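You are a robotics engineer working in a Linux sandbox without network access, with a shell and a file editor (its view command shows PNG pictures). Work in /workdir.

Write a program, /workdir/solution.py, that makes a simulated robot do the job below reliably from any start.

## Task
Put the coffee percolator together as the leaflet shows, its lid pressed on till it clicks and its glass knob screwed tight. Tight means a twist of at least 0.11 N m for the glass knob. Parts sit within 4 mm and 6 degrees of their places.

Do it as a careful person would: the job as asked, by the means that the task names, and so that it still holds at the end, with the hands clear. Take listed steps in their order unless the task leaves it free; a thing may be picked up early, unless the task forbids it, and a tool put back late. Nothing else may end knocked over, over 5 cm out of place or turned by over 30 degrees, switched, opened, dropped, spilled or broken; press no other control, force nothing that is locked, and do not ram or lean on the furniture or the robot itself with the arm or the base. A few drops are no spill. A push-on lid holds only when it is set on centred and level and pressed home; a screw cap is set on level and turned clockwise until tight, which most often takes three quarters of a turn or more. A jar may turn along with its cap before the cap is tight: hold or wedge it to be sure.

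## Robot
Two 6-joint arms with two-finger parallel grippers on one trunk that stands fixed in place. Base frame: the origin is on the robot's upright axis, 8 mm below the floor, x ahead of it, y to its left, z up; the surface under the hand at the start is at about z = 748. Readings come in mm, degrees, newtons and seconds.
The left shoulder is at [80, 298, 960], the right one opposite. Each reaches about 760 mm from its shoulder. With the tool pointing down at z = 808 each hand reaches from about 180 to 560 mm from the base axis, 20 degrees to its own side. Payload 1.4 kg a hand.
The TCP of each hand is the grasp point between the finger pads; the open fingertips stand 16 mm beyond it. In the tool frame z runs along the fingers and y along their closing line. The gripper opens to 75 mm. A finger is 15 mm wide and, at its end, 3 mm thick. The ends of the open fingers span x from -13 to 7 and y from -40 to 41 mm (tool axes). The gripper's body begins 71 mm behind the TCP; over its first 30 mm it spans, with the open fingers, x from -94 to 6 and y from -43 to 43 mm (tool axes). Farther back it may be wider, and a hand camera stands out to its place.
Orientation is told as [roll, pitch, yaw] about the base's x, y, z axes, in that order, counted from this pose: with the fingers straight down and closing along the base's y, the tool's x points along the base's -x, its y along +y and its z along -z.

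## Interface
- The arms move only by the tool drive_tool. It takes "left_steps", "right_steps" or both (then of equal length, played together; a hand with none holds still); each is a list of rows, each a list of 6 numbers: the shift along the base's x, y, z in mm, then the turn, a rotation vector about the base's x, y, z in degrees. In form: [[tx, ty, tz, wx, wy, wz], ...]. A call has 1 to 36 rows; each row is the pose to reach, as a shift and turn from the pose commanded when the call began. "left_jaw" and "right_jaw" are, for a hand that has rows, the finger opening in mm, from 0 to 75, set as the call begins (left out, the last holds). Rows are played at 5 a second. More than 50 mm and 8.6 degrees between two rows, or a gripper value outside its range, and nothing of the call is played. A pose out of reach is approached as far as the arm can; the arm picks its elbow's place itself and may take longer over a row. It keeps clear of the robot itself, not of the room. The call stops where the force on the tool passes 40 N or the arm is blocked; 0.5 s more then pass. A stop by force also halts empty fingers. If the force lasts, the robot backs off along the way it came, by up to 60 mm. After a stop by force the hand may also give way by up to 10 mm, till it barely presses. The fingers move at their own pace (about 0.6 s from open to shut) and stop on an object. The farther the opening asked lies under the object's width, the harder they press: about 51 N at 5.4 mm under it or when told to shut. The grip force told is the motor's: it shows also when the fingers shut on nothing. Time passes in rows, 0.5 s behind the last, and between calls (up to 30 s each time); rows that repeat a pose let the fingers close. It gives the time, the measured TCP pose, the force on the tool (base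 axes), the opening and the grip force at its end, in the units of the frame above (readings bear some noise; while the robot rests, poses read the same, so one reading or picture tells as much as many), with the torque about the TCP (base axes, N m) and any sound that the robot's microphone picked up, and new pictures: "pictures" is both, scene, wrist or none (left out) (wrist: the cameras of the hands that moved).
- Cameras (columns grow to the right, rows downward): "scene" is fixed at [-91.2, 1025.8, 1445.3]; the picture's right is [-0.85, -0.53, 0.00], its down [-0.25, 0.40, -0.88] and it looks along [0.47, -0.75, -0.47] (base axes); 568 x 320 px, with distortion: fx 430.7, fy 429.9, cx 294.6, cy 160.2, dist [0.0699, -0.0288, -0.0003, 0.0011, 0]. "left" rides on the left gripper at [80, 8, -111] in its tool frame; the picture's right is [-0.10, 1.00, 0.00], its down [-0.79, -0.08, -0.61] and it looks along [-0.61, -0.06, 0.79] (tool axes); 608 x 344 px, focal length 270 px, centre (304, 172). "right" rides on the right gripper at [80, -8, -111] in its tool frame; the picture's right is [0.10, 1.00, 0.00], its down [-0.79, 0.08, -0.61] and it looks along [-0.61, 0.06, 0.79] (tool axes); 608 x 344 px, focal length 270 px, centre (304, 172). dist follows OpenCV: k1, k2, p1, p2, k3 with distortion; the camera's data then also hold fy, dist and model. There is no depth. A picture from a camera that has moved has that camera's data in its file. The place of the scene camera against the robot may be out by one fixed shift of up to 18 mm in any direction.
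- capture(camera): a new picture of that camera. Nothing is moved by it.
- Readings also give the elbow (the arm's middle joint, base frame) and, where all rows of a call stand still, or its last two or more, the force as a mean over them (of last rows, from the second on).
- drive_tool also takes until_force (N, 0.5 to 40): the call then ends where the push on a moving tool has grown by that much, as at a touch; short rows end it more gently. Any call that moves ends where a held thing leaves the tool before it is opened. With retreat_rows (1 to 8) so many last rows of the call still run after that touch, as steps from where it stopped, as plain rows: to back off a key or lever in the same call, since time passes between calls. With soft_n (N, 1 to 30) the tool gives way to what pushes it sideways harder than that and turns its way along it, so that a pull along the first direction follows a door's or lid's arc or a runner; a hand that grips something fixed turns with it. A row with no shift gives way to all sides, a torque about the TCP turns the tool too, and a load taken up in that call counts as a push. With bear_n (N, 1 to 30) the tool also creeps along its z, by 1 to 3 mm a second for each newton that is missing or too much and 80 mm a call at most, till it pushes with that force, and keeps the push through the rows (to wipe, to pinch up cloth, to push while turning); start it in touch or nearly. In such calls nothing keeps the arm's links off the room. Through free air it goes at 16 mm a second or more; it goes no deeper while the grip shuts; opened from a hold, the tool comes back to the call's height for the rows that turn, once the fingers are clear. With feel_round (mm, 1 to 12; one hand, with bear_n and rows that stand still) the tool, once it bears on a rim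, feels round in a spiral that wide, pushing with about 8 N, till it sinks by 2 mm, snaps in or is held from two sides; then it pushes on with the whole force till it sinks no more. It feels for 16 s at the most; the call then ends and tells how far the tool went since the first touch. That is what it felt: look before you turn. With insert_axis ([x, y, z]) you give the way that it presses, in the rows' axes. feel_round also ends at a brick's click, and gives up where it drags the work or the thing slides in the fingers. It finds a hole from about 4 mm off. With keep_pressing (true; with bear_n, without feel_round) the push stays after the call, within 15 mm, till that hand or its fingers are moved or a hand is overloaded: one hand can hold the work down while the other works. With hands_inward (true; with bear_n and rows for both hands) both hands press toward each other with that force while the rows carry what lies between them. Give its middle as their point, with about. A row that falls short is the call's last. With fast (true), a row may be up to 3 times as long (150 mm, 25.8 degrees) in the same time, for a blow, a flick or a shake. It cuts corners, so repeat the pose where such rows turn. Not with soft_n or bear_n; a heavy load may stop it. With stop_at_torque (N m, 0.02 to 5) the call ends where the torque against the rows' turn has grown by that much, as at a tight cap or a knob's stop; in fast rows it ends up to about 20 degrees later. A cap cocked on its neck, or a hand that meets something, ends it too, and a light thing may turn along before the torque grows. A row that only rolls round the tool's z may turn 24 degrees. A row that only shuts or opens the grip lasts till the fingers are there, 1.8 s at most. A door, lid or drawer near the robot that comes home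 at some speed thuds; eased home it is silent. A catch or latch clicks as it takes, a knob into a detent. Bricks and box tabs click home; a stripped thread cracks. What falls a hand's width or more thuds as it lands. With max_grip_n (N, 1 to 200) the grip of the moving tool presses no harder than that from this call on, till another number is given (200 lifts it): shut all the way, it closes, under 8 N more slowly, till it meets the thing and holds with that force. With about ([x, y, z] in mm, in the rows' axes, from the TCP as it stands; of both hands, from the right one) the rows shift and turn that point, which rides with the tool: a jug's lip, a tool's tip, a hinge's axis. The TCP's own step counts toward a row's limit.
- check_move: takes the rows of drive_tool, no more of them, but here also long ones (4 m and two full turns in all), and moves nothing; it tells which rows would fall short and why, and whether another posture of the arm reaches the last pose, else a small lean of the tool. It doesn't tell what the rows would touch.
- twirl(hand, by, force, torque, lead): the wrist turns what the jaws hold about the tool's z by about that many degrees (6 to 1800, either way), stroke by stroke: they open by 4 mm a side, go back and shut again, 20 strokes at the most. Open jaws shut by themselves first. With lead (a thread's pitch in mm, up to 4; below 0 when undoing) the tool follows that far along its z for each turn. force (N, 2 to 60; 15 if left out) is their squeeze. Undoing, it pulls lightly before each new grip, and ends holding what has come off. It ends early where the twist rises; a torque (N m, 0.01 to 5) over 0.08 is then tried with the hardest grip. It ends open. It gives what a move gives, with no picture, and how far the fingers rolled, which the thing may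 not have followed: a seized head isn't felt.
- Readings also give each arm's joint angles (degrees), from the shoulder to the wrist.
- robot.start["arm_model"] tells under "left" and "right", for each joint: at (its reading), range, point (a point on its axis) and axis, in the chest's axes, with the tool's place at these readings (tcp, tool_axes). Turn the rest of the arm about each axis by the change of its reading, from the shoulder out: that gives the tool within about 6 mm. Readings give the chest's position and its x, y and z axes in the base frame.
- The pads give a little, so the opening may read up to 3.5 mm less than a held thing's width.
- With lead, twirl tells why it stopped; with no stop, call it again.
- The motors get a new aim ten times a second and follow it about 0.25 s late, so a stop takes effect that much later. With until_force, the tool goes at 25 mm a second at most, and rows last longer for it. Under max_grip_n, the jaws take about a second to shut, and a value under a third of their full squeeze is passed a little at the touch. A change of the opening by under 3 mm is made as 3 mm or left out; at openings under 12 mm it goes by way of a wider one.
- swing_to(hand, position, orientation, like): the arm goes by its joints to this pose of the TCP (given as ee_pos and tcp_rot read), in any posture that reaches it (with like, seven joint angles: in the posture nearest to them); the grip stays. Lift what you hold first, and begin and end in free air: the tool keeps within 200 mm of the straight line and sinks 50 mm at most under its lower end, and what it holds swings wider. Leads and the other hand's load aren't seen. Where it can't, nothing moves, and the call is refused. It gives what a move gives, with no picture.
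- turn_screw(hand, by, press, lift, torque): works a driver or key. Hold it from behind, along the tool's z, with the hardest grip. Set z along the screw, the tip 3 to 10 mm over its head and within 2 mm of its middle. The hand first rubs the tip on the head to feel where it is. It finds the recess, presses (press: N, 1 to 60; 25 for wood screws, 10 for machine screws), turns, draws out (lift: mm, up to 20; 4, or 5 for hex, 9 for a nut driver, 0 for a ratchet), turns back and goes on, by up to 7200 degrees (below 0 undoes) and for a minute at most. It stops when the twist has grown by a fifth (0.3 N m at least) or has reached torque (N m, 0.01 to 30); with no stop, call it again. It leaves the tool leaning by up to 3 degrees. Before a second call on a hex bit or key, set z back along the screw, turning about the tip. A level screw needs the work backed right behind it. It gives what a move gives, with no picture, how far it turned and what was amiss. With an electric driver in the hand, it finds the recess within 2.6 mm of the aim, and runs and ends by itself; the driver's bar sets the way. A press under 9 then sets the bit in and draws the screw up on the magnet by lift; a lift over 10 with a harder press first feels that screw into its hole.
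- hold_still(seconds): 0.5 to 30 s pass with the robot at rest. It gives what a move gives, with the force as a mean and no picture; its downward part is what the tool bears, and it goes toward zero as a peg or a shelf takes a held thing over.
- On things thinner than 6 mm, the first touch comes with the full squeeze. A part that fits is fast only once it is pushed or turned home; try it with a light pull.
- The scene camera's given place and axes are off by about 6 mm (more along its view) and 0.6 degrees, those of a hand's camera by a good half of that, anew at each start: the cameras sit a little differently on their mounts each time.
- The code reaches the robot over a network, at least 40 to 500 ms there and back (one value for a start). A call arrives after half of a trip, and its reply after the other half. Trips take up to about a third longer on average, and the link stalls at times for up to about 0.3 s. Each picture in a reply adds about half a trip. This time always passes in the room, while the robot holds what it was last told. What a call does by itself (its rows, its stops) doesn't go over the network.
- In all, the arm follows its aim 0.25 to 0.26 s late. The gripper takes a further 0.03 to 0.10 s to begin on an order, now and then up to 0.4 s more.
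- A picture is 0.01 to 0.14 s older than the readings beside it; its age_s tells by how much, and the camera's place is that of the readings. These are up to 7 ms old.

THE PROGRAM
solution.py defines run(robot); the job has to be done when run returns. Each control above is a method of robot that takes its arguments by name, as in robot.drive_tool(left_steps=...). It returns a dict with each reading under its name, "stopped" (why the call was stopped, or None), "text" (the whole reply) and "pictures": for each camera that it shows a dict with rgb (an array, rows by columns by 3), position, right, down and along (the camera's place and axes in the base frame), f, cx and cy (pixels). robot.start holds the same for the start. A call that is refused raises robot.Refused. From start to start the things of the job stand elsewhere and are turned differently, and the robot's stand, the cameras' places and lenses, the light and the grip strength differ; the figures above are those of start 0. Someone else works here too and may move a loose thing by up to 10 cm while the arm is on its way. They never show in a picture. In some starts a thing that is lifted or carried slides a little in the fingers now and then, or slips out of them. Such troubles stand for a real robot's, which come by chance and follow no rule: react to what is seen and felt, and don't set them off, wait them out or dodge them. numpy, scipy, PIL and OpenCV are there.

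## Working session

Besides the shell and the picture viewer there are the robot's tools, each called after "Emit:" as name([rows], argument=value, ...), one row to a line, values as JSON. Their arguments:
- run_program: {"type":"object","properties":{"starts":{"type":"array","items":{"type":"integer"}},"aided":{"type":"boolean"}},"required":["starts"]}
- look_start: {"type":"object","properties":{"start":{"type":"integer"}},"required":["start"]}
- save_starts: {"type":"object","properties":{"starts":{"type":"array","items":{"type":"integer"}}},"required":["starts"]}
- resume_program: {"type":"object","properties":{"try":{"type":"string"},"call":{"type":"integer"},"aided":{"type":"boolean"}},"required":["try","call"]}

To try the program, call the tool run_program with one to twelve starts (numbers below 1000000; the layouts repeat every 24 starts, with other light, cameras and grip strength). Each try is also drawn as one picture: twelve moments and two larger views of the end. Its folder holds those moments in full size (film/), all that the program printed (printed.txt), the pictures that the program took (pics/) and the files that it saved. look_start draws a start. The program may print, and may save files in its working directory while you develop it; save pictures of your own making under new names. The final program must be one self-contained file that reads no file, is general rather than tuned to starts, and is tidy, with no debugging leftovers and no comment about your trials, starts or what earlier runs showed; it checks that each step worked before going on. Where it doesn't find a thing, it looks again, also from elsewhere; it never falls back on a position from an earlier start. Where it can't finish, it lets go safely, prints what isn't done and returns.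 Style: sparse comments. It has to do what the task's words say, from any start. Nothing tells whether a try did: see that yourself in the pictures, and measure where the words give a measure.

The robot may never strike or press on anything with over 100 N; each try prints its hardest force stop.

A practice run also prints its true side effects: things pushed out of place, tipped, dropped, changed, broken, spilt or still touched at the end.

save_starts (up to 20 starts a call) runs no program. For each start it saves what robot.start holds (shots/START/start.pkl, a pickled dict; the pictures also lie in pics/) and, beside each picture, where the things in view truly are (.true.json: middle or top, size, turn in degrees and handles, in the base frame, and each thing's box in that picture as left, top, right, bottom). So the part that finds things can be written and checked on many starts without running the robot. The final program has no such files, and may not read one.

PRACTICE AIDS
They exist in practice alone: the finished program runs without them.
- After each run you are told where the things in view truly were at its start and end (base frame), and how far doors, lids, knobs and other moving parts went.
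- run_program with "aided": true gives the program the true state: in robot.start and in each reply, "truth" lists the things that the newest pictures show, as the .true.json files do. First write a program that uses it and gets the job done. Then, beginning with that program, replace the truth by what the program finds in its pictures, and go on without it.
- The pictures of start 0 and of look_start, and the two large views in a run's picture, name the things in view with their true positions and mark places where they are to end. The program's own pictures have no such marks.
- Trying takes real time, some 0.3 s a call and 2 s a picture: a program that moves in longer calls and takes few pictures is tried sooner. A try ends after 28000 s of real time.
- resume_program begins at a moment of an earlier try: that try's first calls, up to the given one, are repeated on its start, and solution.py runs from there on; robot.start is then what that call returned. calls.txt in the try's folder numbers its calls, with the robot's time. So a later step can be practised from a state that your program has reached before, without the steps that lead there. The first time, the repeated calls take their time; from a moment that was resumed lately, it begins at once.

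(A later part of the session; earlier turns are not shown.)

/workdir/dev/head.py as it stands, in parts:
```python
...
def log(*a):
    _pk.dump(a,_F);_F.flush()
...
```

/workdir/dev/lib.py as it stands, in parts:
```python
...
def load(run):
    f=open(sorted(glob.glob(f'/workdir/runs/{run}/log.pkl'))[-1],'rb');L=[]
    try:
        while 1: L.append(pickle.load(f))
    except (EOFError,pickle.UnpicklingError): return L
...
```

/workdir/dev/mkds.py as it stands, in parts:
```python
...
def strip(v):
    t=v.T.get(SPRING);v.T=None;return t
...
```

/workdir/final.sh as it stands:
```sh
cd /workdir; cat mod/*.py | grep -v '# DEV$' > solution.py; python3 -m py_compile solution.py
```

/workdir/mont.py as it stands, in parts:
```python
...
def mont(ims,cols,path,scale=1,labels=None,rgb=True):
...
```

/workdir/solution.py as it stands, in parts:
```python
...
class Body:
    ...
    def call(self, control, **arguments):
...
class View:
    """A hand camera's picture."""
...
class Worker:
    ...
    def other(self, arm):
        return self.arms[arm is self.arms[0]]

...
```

```bash
cd /workdir && sed -n 1560,2033p solution.py
```

```text
            if step == 0:
                arm.move(shifted(goal @ pose((0, 0, -30)), 4 * UP), within_reach(arm, shifted(goal, 4 * UP)), step=15)
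            arm.nudge(goal, FINGERTIP, (1.2, 1.2, 1, 1.5, 1.5, 5))

    def lift(self, arm, thing, tool, height, by):
        arm.grip(0, HANDLING[thing.shape].force)
        self.hold = Hold(arm, thing, tool, height)
        if self.hold.firm:
            arm.move(shifted(arm.tool, by), step=8, push=self.hold.support, free=False)
        if not self.hold.firm:
            raise Setback(f"the fingers missed the {thing.shape.name}")
        return self.hold

    def take(self, shape, grasp):
        thing, tool = self.close_in(shape, grasp, HANDLING[shape].width + 22)
        self.scene.things.pop(shape)
        if thing.fallen:
            thing = Thing(shape, tool @ grasp.upright)
        return self.lift(grasp.arm, thing, tool, grasp.height, 14 * UP + 3 * direction(bearing(grasp.arm.root - thing.foot)))

    def let_go(self, gap=12):
        arm, shape = self.hold.arm, self.hold.shape
        self.hold = None
        arm.play([arm.q])
        arm.grip(HANDLING[shape].width + gap)

    def set_down(self, tool):
        hold = self.hold
        hold.arm.move(shifted(tool, 3 * UP), step=6, push=hold.support, free=False)
        hold.arm.move(shifted(tool, -1.5 * UP), step=3, free=False)
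        foot = apply(hold.arm.tool, hold.foot)
        self.let_go(22)
        self.scene.things[hold.shape] = Thing(hold.shape, pose((*foot[:2], self.scene.table)))
        hold.arm.move(hold.arm.tool @ BACK, step=15)

    def confirm(self, arm, shape):
        scene, views = self.scene, [self.look(arm)]
        thing = Thing(shape, scene.things[shape].X, (7, 7, 2, 0.3, 0.3, 1), False)
        seek(views, thing, scene.others(shape))
        found = fit(views, [thing], scene.table, scene.others(shape), slack=0.3)
        if quality(found, thing) < 0.5:
            raise Setback(f"the {shape.name} did not end up where it was put")
        scene.things[shape] = Thing(shape, pose((*thing.foot[:2], scene.table)))

    def pull_in(self, shape, grasp):
        arm = grasp.arm
        self.close_in(shape, grasp, 0)
        arm.play([arm.q + arm.lead_for(arm.q, FINGERTIP, -force * UP) for force in (2, 4, 6, 6)])
        arm.move(shifted(arm.tool, grasp.pull), step=6, push=(FINGERTIP, 2 * unit(grasp.pull) - 5 * UP))
        arm.move(arm.tool @ BACK, step=15)
        self.scene.things[shape].X = shifted(self.scene.things[shape].X, grasp.pull)
        self.confirm(arm, shape)

    def carry(self, outlook, hold):
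        arm, shape = hold.arm, hold.shape
        _, poses, turn = stand_for(outlook, arm.tool, hold)
        if poses is None:
            raise Setback(f"there is no room for the {shape.name}")
        self.make_room(arm, poses)
        arm.move(*poses, step=25, push=hold.support)
        self.scene.handle += turn * (shape is POT)
        self.set_down(shifted(poses[-1], -14 * UP))
        if shape is SPRING:  # It is too small for one picture to tell its distance.
            self.survey([shape])
        else:
            self.confirm(arm, shape)

    def rearrange(self, shape, gain):
        """Stands a thing elsewhere if that makes the rest of the job easier by at least this much."""
        scene, thing = self.scene, self.scene.things[shape]
        effort, grasp = best_grasp(grasps(scene, shape, thing.foot), shape, scene.posts([shape]))
        if grasp is None:
            return False
        if grasp.pull is not None:
            self.pull_in(shape, grasp)
            return True
        outlook, hold = Outlook(scene, shape), Hold(grasp.arm, thing, grasp.X, grasp.height)
        now = outlook.cost(thing.foot)
        if now < gain or now < gain + effort / 2 + stand_for(outlook, shifted(grasp.X, 14 * UP), hold)[0]:
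            return False
        self.carry(outlook, self.take(shape, grasp))
        return True

    def stand_up(self, spring):
        scene, options = self.scene, fallen_grasps(self.scene, spring)
        grasp = best_grasp(options, SPRING, scene.posts([SPRING]))[1]
        if grasp is not None:
            self.carry(Outlook(scene, SPRING), self.take(SPRING, grasp))
        elif not self.clear_way(SPRING, options):
            raise Setback("the fallen spring is out of reach")

    def clear_way(self, shape, options):
        """Moves aside one part that is in the way of the best grasp."""
        scene = self.scene
        grasp = best_grasp(options, shape, scene.posts([shape, *PARTS]))[1]
        return grasp is not None and any(
            gap_to(grasp.points, scene.posts_of(other.shape, other.foot)) < 10 and self.rearrange(other.shape, 20)
            for other in scene.others(shape) if other.shape is not POT)

    def fetch(self, shape):
        scene = self.scene
        for _ in range(9):
            if scene.things[shape].fallen:
                self.stand_up(scene.things[shape])
                continue
            options = grasps(scene, shape, scene.things[shape].foot)
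            cost, grasp = best_grasp(options, shape, scene.posts([shape]), scene.things[POT].foot)
            if cost < RELAY_COST + 15 or not (self.clear_way(shape, options) or self.rearrange(shape, 20)):
                if grasp is None:
                    break
                return self.take(shape, grasp)
        raise Setback(f"the {shape.name} is out of reach")

    def free_hands(self):
        """Sets down what is held, and leaves the hand open."""
        hold = self.hold
        if hold is None:
            return
        if hold.firm and not self.at_pot(hold.taken_at):
            self.travel(hold.arm, shifted(hold.taken_at, 14 * UP))
            self.set_down(hold.taken_at)
        elif hold.firm and hold.arm.tool[2, 3] > hold.taken_at[2, 3] + 12:
            self.leave_pot(hold.arm)
            self.carry(Outlook(self.scene, hold.shape), hold)
        else:
            self.let_go()


# ---------------------------------------------------------------- putting it together

LID_LEAN = 5.0
TIGHT = 0.18
TRIAL_SHIFTS = np.array([(0, 0), (0, 0), (1, 0), (-1, 0), (0, 1), (0, -1), (2, 0), (-2, 0), (0, 2), (0, -2)])


class Assembler(Worker):
    def __init__(self, robot):
        super().__init__(robot)
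        self.done, self.fetched = [], set()
        self.axis = np.zeros(3)
        self.clicked = False

    @property
    def pot_foot(self):
        return self.scene.things[POT].foot

    def watch(self, arm, *poses):
        """Posts the other hand where it sees the pot from the side while this one works through the poses."""
        helper, busy = self.other(arm), space_taken(arm, self.bulk(arm, 60), *poses)
        pitch = 40 if self.hold and self.hold.shape is SPRING else 27
        post = lookout(self.scene, helper, self.pot_foot + POT_HEIGHT * UP, busy, bearing(self.pot_foot - arm.root), pitch)
        self.travel(helper, post, 75, right_of_way=False)

    def see_pot(self, arm, cover=()):
        """Pictures from both hands, brought into line by the pot, and the pot where this arm's readings put it."""
        views, pots = [self.look(arm), self.look(self.other(arm))], []
        for view in views:
            pot = Thing(CLOSED_POT if LID in self.done else POT, pose(self.pot_foot), (3, 3, 2, 0.4, 0.4, 1), False, POT_HEIGHT)
            if view.arm is not arm or len(view.outline(pot, cover)[0]) > 90:
                seek([view], pot, cover)
                if quality(fit([view], [pot], 0, cover, slack=0.01), pot) < 0.4:
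                    raise Setback("the pot is not where it was")
                pots.append(pot)
        views[0].station.slack = (0.01,) * 6
        views[1].shift(pots[0].top - pots[-1].top)
        self.scene.things[POT] = Thing(POT, pose((*(pots[0].top + pots[-1].top)[:2] / 2, self.scene.table)))
        return views, pots[0]

    def trace_spring(self, views, pot):
        hold = self.hold
        views[1].backdrop, hold.backdrop = hold.backdrop, hold.backdrop or views[1]
        held = hold.guess(hold.as_taken, 3, 3, 2)
        seek(views, held, [pot])
        return held

    def trace_edges(self, views, pot):
        hold = self.hold
        held, slid = hold.guess(hold.Z, 3, 3, 4), hold.guess(hold.Z, 6, 12, 12)
        held.expected = hold.arm.tool @ hold.as_taken
        seek(views, held, [pot])
        found = fit(views, [pot, held], 0)
        if quality(found, held) < 0.5:
            seek(views, slid, [pot])
            if quality(fit(views, [pot, slid], 0), slid) > quality(found, held) + 0.12:
                held, hold.as_taken = slid, inv(views[0].tool) @ slid.X
            found = fit(views, [pot, held], 0)
        return held if quality(found, held) > 0.35 else None

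    def see_held(self):
        """The pot and the held part, which may have slid in the fingers."""
        hold = self.hold
        views, pot = self.see_pot(hold.arm, [Thing(hold.shape, hold.arm.tool @ hold.Z)])
        held = (self.trace_spring if hold.shape is SPRING else self.trace_edges)(views, pot)
        if not hold.firm or held is None:
            raise Setback(f"the {hold.shape.name} has slipped")
        hold.Z = inv(views[0].tool) @ held.X
        return pot, held

    def see_seated(self, arm, shape, height=0):
        """The pot, the part in or on it, and the stem."""
        axis = self.axis * (HANDLING[shape].meets == STEM_TIP or shape is STEM)
        seat = pose(axis + max(height, HANDLING[shape].sits) * UP)
        views, pot = self.see_pot(arm, [Thing(shape, shifted(seat, self.pot_foot))])
        stem = Thing(STEM, pot.X @ pose(self.axis + HANDLING[STEM].sits * UP), (3, 3, 0.7, 0.2, 0.2, 1), False, STEM.height)
        below = [Thing(other, pot.X @ pose(self.axis + HANDLING[other].sits * UP)) for other in self.done[1:]]
        results, lean = [], 250 / shape.radius
        for rise, slack in ((0, (2, 2, 2, 1, 1, 1)), *((rise, (4, 4, 5, lean, lean, 1)) for rise in range(5, 45, 12))):
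            part = stem if shape is STEM else Thing(shape, shifted(pot.X @ seat, rise * UP), slack, False, shape.height / 2)
            others = [pot] if shape is STEM else [pot, stem, *below]
            seek(views, part, others)
            found = fit(views, [part], 0, others, slack=0.01)
            results.append((quality(found, part) * (apply(inv(pot.X), part.foot)[2] > HANDLING[shape].sits - 4.5), part))
            if results[-1][0] > 0.6:
                break
        match, part = max(results, key=first)
        if match < 0.45:
            raise Setback(f"the {shape.name} is not to be seen in its place")
        if shape is FILTER:
            seek(views, stem, [pot, part, *below])
            found = fit(views, [stem], 0, [pot, part, *below], slack=0.01)
        elif shape in (BASKET, PLATE) and part.top[2] < stem.top[2]:
            stem.X = shifted(stem.X, (part.top - stem.top) * (1, 1, 0))
        self.axis = apply(inv(pot.X), stem.top) * (1, 1, 0)
        return pot, part, stem

    def look_in(self):
        """Brings the better placed hand over the pot, as upright as it can be, and returns its arm."""
        foot = self.pot_foot
        arm = min(self.arms, key=lambda arm: max(norm((foot - arm.root)[:2]), 500) + norm(foot - arm.tool[:3, 3]) / 100)
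        poses = pose(foot + (self.scene.crown_top + 35) * UP, (0, 0, bearing(foot - arm.root))) @ UPRIGHT_GRASPS
        X = poses[np.argmin(strain(arm, poses) + PITCHES / 2)]
        self.travel(arm, X)
        self.watch(arm, X, shifted(X, -70 * UP))
        arm.grip(60)
        return arm

    def straddle(self, arm, place, opening):
        X = grasp_pose(place, bearing(place - arm.root), tilt(arm.tool @ DOWNWARD))
        arm.grip(opening)
        arm.move(X, step=12)
        arm.nudge(X, FINGERTIP, (0.8, 0.8, 1.2, 1, 1, 6))

    def retake(self, arm, thing, height, lift):
        """Grips a part again that is in or on the pot."""
        handling, aside = HANDLING[thing.shape], direction(bearing(thing.foot - arm.root) + 90)
        self.straddle(arm, apply(thing.X, height * UP) + handling.wall * aside, handling.width + 16)
        return self.lift(arm, thing, arm.tool, height, lift * UP)

    def tamp_ring(self, arm, pot, ring):
        """Pushes a wedged ring down with the fingertips, as near to its high side as the neck allows."""
        out = direction(bearing(pot.foot - arm.root))
        ahead = max(-out @ unit(ring.X[:3, 2] * (1, 1, 0)), -0.5)
        place = apply(pot.X, (HANDLING[RING].sits + RING.height + 24) * UP) + 18.5 * ahead * out
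        self.straddle(arm, place, 34 * np.sqrt(1 - ahead ** 2))
        arm.move(shifted(arm.tool, -25 * UP), step=5, free=False)

    def align(self, aim, gap=6.0, lean=0.0):
        """Holds the part's foot that far over a point of the pot, on the line along which the shoulder lowers it."""
        hold, arm = self.hold, self.hold.arm
        for _ in range(6):
            pot, held = self.see_held()
            rising = hold.rising
            goal = within_reach(arm, hold.tool_for(apply(pot.X, aim) + gap * rising, lean=lean), hold.foot, 8, 4)
            error, askew = apply(goal, hold.foot) - held.foot, twist(goal @ inv(arm.tool))[3:5]
            if norm(error - error[2] * rising) < 0.75 and abs(error[2]) < 2.5 and norm(askew) < 2:
                break
            if norm(error) > 12:
                arm.move(goal, step=10)
            arm.nudge(goal, hold.foot, (0.45, 0.45, 2, 1.2, 1.2, 8))
        return pot, gap - error[2]

    def dip(self, depth):
        """Lowers the part by the shoulder alone, so that no other joint slips."""
        arm = self.hold.arm
        turn = -depth / arm.levers(arm.q, self.hold.foot)[2, 1]
        arm.follow(arm.q + np.outer((1 / 3, 2 / 3, 1), turn * (JOINTS == 1)), free=False)

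    def engage(self, aim, depth):
        """Slips the held part over a tip in the pot, and makes sure that it went on by this depth."""
        hold = self.hold
        axes = direction(bearing(self.pot_foot - hold.arm.root) + np.array([0, 90]))
        for trial in aim + 1.3 * TRIAL_SHIFTS @ axes:
            gap = self.align(trial, 4 + depth / 2)[1]
            self.dip(gap + depth + 5)
            pot, held = self.see_held()
            offset = apply(inv(pot.X), held.foot) - trial
            if offset[2] < -depth and norm(offset[:2]) < 6:
                return pot
            self.dip(min(offset[2], 0) - 8)
        raise Setback(f"the {hold.shape.name} does not go on")

    def put_stem(self, hold):
        pot = self.see_held()[0]
        above, inside = (hold.tool_for(apply(pot.X, height * UP)) for height in (160, 9))
        hold.arm.move(above, inside, step=15)
        self.stand_stem(self.see_pot(hold.arm)[1], np.zeros(3))

    def stand_stem(self, pot, aim):
        hold = self.hold
        hold.arm.nudge(hold.tool_for(pot.top + aim + (4 - POT_HEIGHT) * UP + 4 * hold.rising), hold.foot, (0.5, 0.5, 2, 1, 1, 8))
        self.dip(6)
        self.axis = np.zeros(3)

    def thread(self, hold):
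        if hold.shape is FILTER:
            self.align(self.axis + STEM_TIP * UP)
            self.dip(12)
            pot = self.engage(self.axis + TUBE_TOP * UP, 3)
        else:
            pot = self.engage(self.axis + STEM_TIP * UP, 8 if hold.shape is SPRING else 3.5)
        self.fetched.add(hold.shape)
        hold.arm.move(hold.tool_for(apply(pot.X, self.axis + HANDLING[hold.shape].let_go * UP)), step=6, free=False)

    def ease_off(self, force):
        arm = self.hold.arm
        arm.play([arm.q + arm.lead_for(arm.q, FINGERTIP, -force * share * UP) for share in (0.6, 0.3, 0)])

    def put_lid(self, hold):
        """Dips the near side of the skirt in first, draws it against the wall, levels the lid and presses."""
        arm, out = hold.arm, direction(bearing(self.pot_foot - hold.arm.root))
        pot, gap = self.align(2.5 * out + POT_HEIGHT * UP, 10, LID_LEAN)
        self.body.heard = ""
        self.dip(gap + 3)
        steps = [hold.tool_for(apply(pot.X, height * UP), lean=lean) for height, lean in ((146, 4), (142, 0))]
        arm.move(*steps, step=4, push=(hold.foot, -1.2 * out - 3 * UP))
        q, hold.taken_at = arm.q, arm.tool
        for force in (10, 16, 22, 28, 34):
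            arm.play([q + arm.lead_for(q, FINGERTIP, -(force - less) * UP) for less in (4, 2, 0, 0)])
            if "snap" in self.body.heard or "click" in self.body.heard:
                self.clicked = True
                break
        self.ease_off(force)

    def put_ring(self, hold):
        self.engage(HANDLING[hold.shape].meets * UP, 1.5)

    def put_knob(self, hold):
        self.dip(self.align(HANDLING[hold.shape].meets * UP, 5)[1] + 7)

    def put_in(self, hold):
        arm, handling = hold.arm, HANDLING[hold.shape]
        above, inside = (hold.tool_for(self.pot_foot + height * UP) for height in (self.scene.crown_top + 25, handling.let_go))
        self.travel(arm, above, then=[inside])
        self.watch(arm, above, inside)
        {STEM: self.put_stem, LID: self.put_lid, RING: self.put_ring, KNOB: self.put_knob}.get(hold.shape, self.thread)(hold)
        self.scene.crown_top = max(self.scene.crown_top, handling.let_go + hold.shape.height + 2)
        if hold.shape is not KNOB:
            self.let_go()

    def settle(self, shape):
        """Checks that the part sits in its place and the stem in the middle, and mends what doesn't."""
        if shape is SPRING:  # It lies too deep to be seen, but the basket's height tells that it is there.
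            shape = STEM
        handling, aim = HANDLING[shape], np.zeros(3)
        for attempt in range(6):
            arm = self.look_in()
            pot, part, stem = self.see_seated(arm, shape)
            seat = inv(pot.X) @ part.X
            amiss = any(np.greater((seat[2, 3] - handling.sits, tilt(seat)), (3, 7) if shape is RING else (5.5, 4)))
            if amiss and shape is RING and norm(seat[:2, 3]) < 7:
                self.tamp_ring(arm, pot, part)
            elif amiss or (shape is LID and not self.clicked):
                self.put_in(self.retake(arm, part, handling.grips[0], 8))
            elif handling.sits < HANDLING[LID].sits and norm(self.axis) > (1.5 if shape is STEM else 2.3) + 0.15 * attempt:
                aim = (aim - 0.6 * self.axis) * (attempt > 0)
                self.retake(arm, stem, 144, 5)
                self.stand_stem(pot, aim)
                self.let_go()
            else:
                return
        raise Setback(f"the {shape.name} does not sit right")

    def twist_knob(self, angle, force=6):
        """Turns the held knob clockwise about its own axis while pressing on it. Returns the torque that is read."""
        hold, arm = self.hold, self.hold.arm
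        axis = pose(apply(arm.tool, hold.foot))
        poses = [axis @ pose(turn=-turn * UP) @ inv(axis) @ arm.tool for turn in np.linspace(0, angle, 3 + angle // 5)]
        aims = arm.led(np.array([arm.q, *(q for X in poses[1:] if (q := arm.joints_for(X)) is not None)]))[0]
        aims = [arm.q, *aims, aims[-1], aims[-1]]
        arm.play([q + arm.lead_for(q, hold.foot, -min(force, 14 + 14 * row) * UP) for row, q in enumerate(aims)])
        return arm.torque

    def tighten(self, enough):
        """Twists a little further, bearing down ever harder so that the pot doesn't turn along."""
        for force in (16, 22, 28):
            torque = self.twist_knob(6, force)
            self.ease_off(force)
            if torque > enough:
                return True
        return False

    def screw_tight(self):
        hold, arm = self.hold, self.hold.arm
        hold.taken_at, foot = arm.tool, apply(arm.tool, hold.foot)
        turns = [turn for turn in range(45, -46, -15) if abs(turn) < 20 or strain(arm, hold.tool_for(foot, turn)) < 10]
        self.watch(arm, *(hold.tool_for(foot, turn) for turn in turns))
        pot, knob = self.see_held()
        now, torques, stiff = 0, [], False
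        for _ in range(1100 // (turns[0] - turns[-1])):
            height = apply(inv(pot.X), knob.foot)[2]
            for turn in [turn for turn in turns if turn < now and (height < HANDLING[KNOB].sits + 2.5 or turn in (0, turns[-1]))]:
                if not stiff:
                    torques.append(self.twist_knob(now - turn))
                elif self.tighten(np.median(torques) + TIGHT):
                    self.let_go(17)
                    return
                now, stiff = turn, not stiff and torques[-1] > np.median(torques) + TIGHT / 2
            self.let_go(17)
            foot = apply(arm.tool, hold.foot)
            turns = [turn for turn in turns if turn < 20 or arm.joints_for(hold.tool_for(foot, turn)) is not None]
            now = turns[0]
            arm.move(*(hold.tool_for(foot, turn) for turn in turns[-2::-1]), step=100)
            pot, knob, _ = self.see_seated(arm, KNOB, height)
            arm.nudge(hold.tool_for(knob.foot + 1.5 * UP, now), hold.foot, (1, 1, 1.5, 2, 2, 8))
            arm.grip(0, HANDLING[KNOB].force)
            self.hold = hold
        raise Setback("the knob does not get tight")

    def fit_part(self, shape, again):
        if shape in self.scene.things:
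            if again and self.done:
                self.settle(self.done[-1])
            hold = self.fetch(shape)
            if shape is not SPRING:
                self.fetched.add(shape)
            self.put_in(hold)
        if shape not in self.fetched:
            raise Setback(f"the {shape.name} was not found")
        if shape is KNOB:
            if self.hold is None:
                arm = self.look_in()
                self.retake(arm, self.see_seated(arm, KNOB)[1], HANDLING[KNOB].grips[0], 0)
            self.screw_tight()
        self.settle(shape)

    def stand_pot(self):
        if not self.rearrange(POT, 12) and self.clear_way(POT, grasps(self.scene, POT, self.pot_foot)):
            self.rearrange(POT, 12)

    def assemble(self):
        for shape in (POT, *PARTS):
            for attempt, swing in enumerate((0, 0, -14, 12, -7)):
                try:
                    if attempt or not self.scene.things:
                        self.free_hands()
                        self.survey(set(SEARCH_ORDER) - set(self.done) - (self.fetched & {SPRING}), swing)
                    if shape is POT:
                        self.stand_pot()
                    else:
                        self.fit_part(shape, attempt > 0)
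                        self.done.append(shape)
                    break
                except (Setback, np.linalg.LinAlgError) as trouble:
                    print(f"Setback: {trouble}")
            else:
                return

    def withdraw(self):
        for _ in range(2):
            with suppress(Setback):
                self.free_hands()
        for arm in self.far_hand_last():
            with suppress(Setback):
                if self.hold:
                    self.let_go()
                self.park(arm)


def run(robot):
    assembler = Assembler(robot)
    assembler.assemble()
    assembler.withdraw()
    missing = [shape.name for shape in PARTS if shape not in assembler.done]
    print("Not fitted: " + ", ".join(missing) if missing else "The percolator is assembled.")
```

```bash
cd /workdir && grep -n -A6 "def look(self" mod/60_job.py; cat runs/051_start480/pics/602_right.json; echo; sed -n 1,3p runs/051_start481/calls.txt; cat dev/head.py | head -60; cat build.sh; cat mont.py
```

```text
66:    def look(self, arm):
67-        view = View(self.body.call("capture", camera=arm.name), arm, self.other(arm))
68-        log('view', arm.name, self.body.reply, [(a.errors.copy(), a.mount, a.table_tint) for a in self.arms], self.scene.table)  # DEV
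69-        return view
70-
71-    def bulk(self, arm, jaw=None):
72-        points = hand_points(round(max(arm.opening, jaw or 0)))
{"position": [294.1, 5.0, 1064.3], "right": [-0.7937, 0.6047, -0.0672], "down": [0.188, 0.3488, 0.9181], "along": [0.5786, 0.7161, -0.3905], "f": 270.5, "cx": 304.0, "cy": 172.0, "age_s": 0.038}
1 0.8 s swing_to
2 2.7 s drive_tool
3 3.5 s swing_to
import pickle as _pk
_F=open('log.pkl','wb');_T=open('log.txt','w')
np.set_printoptions(precision=2,suppress=True,linewidth=200)
def log(*a):
    _pk.dump(a,_F);_F.flush()
def say(*a):
    print(*[round(float(x),2) if isinstance(x,(float,np.floating)) else x for x in a],file=_T,flush=True)
_N={'percolator pot':POT,'pump stem':STEM,'stem spring':SPRING,'coffee basket':BASKET,'mesh filter':FILTER,'spreader plate':PLATE,'percolator lid':LID,'seal ring':RING,'glass knob':KNOB}
def true_rel(job,shape):
    T={_N[t['name']]:t for t in job.body.reply.get('truth') or [] if t['name'] in _N}
    if POT not in T or shape not in T: return ''
    f=lambda t:np.r_[t['centre'][:2],t['foot_top_z'][0]]
    return 'T%s t%s'%((f(T[shape])-f(T[POT])+13.3*direction(T[POT]['yaw'])).round(1),T[shape]['tilt'])
_K=[0]
def show(v,things,tag):
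    import os
    os.makedirs('my',exist_ok=True);scale=2
    im=cv2.resize((255*(v.rgb/255)**.8).astype('u1'),None,fx=scale,fy=scale,interpolation=cv2.INTER_CUBIC)
    for t in things:
        Z=inv(v.X)@t.X;eye=inv(Z)[:3,3];P,_=t.shape.edges(eye,4*norm(eye)/v.f);x=apply(Z,P);uv=v.project(x);ok=v.clear[v.index(uv)]&(x[:,2]>20)
        for o in things:
            if o is not t: I=inv(o.X)@t.X;ok&=~o.shape.hides(apply(I,P),apply(I,eye))
        for q in (uv[ok]+.5)*scale-.5: cv2.circle(im,tuple(np.round(q*4).astype(int)),2,(0,255,0),-1,cv2.LINE_AA,2)
    _K[0]+=1;cv2.imwrite('my/%03d_%s_%s.jpg'%(_K[0],tag,v.arm.name[0]),im[::-1,::-1,::-1])
    print('#%d'%_K[0],end='',file=_T)
_C=[0]
def called(control,r):
    _C[0]+=1
    t=r['text']
    if r.get('stopped'): say('  !stopped',_C[0],r['stopped'])
    for line in t.split('\n'):
        if any(w in line.lower() for w in ('sound','click','thud','crack','heard','approached')): say('  !',_C[0],line[:300])
class _P(_pk.Pickler):
    def persistent_id(s,o):
        if isinstance(o,Body): return 'BODY'
        if isinstance(o,Shape) or isinstance(o,type):
            for k,v in globals().items():
                if v is o and k.isidentifier() and k!='Rotation': return k
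def checkpoint(job,tag):
    with open('ck_%d.pkl'%_C[0],'wb') as f: _P(f).dump(job)
    say('== ck',_C[0],tag,job.body.reply['clock'])
def restore(robot,path):
    body=Body(robot)
    class U(_pk.Unpickler):
        def persistent_load(s,k): return body if k=='BODY' else globals()[k]
    _C[0]=int(path.split('_')[-1][:-4])
    return U(open(path,'rb')).load()
def truth(job,shape):
    for t in job.body.reply.get('truth') or []:
        if _N.get(t['name']) is shape: return t['centre'],t['foot_top_z'],'yaw',t['yaw'],'tilt',t['tilt']

def qs(found): return [(round(float(s.quality),2),s.count) for s in found]
def report(job,tag,views,pot,part,found):
    for v in views: show(v,[pot,part],tag)
    rel=inv(pot.X)@part.X
    say(' '+tag,part.shape.name[:4],rel[:3,3].round(1),'t%.1f'%tilt(rel),qs(found),true_rel(job,part.shape),true_rel(job,STEM) if tag=='held' and part.shape in(SPRING,BASKET,FILTER,PLATE) else '')
def finish(job):
    say('END',[s.name for s in job.done],job.body.reply['clock'],_C[0])
_A=Assembler
Arm.adrift=False
cd /workdir; cat mod/*.py dev/head.py $1 > solution.py; python3 -m py_compile solution.py
import cv2,numpy as np
def mont(ims,cols,path,scale=1,labels=None,rgb=True):
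    out=[]
    for k,i in enumerate(ims):
        i=np.ascontiguousarray(i[...,::-1] if rgb else i)
        if scale!=1: i=cv2.resize(i,None,fx=scale,fy=scale,interpolation=cv2.INTER_CUBIC if scale>1 else cv2.INTER_AREA)
        if labels is not None: cv2.putText(i,str(labels[k]),(4,14),0,0.45,(0,255,255),1,cv2.LINE_AA)
        out.append(i)
    h=max(i.shape[0] for i in out);w=max(i.shape[1] for i in out)
    out=[cv2.copyMakeBorder(i,0,h-i.shape[0],0,w-i.shape[1],0) for i in out]
    while len(out)%cols: out.append(np.zeros_like(out[0]))
    cv2.imwrite(path,np.vstack([np.hstack(out[r:r+cols]) for r in range(0,len(out),cols)]))
```

```bash
cd /workdir && python3 - <<'E'
from dev.ed import sub
sub('60','''        view = View(self.body.call("capture", camera=arm.name), arm, self.other(arm))
        log('view', arm.name, self.body.reply, [(a.errors.copy(), a.mount, a.table_tint) for a in self.arms], self.scene.table)  # DEV
        return view
''','''        return View(self.body.call("capture", camera=arm.name), arm, self.other(arm))
''')
open('dev/head.py','a').write('''
_look=Worker.look
def _logged_look(self,arm):
    view=_look(self,arm)
    log('view', arm.name, self.body.reply, [(a.errors.copy(), a.mount, a.table_tint) for a in self.arms], self.scene.table)
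    return view
Worker.look=_logged_look
''')
E
cat > dev/strip.py <<'E'
# usage: strip.py RUN start:x,y,z ...   (lid middle at the end) -> side views of the pot's mouth through the try
import sys,glob,json,cv2,numpy as np;sys.path.insert(0,'/workdir')
from mont import mont
N=14;ims=[];labels=[]
for a in sys.argv[2:]:
    s,p=a.split(':');p=np.array(p.split(','),float)-(0,0,12)
    got=[]
    for f in sorted(glob.glob('/workdir/runs/%s_start%s/pics/*.json'%(sys.argv[1],s))):
        if 'scene' in f or 'true' in f: continue
        c=json.load(open(f));d=p-c['position'];x=np.array([d@c[k] for k in('right','down','along')])
        u,v=c['cx']+c['f']*x[0]/x[2],c['cy']+c['f']*x[1]/x[2]
        if 225<x[2]<450 and abs(u-304)<32 and abs(v-140)<32: got.append((f,u,v,x[2]))
    for k in np.linspace(0,len(got)-1,N).round().astype(int):
        f,u,v,z=got[k];im=cv2.imread(f[:-5]+'.png');w=int(140*270/z)
        ims.append(cv2.resize(cv2.getRectSubPix(im,(w,w),(304,140)),(104,104),interpolation=cv2.INTER_AREA)[::-1,::-1]);labels.append(s+'/'+f.split('/')[-1][:3])
mont(ims,N,'/workdir/pics/m.png',1,labels,False)
E
python3 dev/strip.py 051 480:371,94,901 481:514,-36,893 482:461,-19,893 483:524,-58,907 484:451,50,903 485:446,-31,891 486:420,-82,903 487:506,86,903 488:465,45,899 489:386,81,903 490:417,-169,911 491:504,-124,899; sh final.sh; python3 dev/unused.py; diff solution.py final_051.py
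```

```text
def run
local map_table bare 1035
local map_table bare 1039
local map_table bare 1041
130 0
1448c1448,1449
<         return View(self.body.call("capture", camera=arm.name), arm, self.other(arm))
---
>         view = View(self.body.call("capture", camera=arm.name), arm, self.other(arm))
>         return view
```

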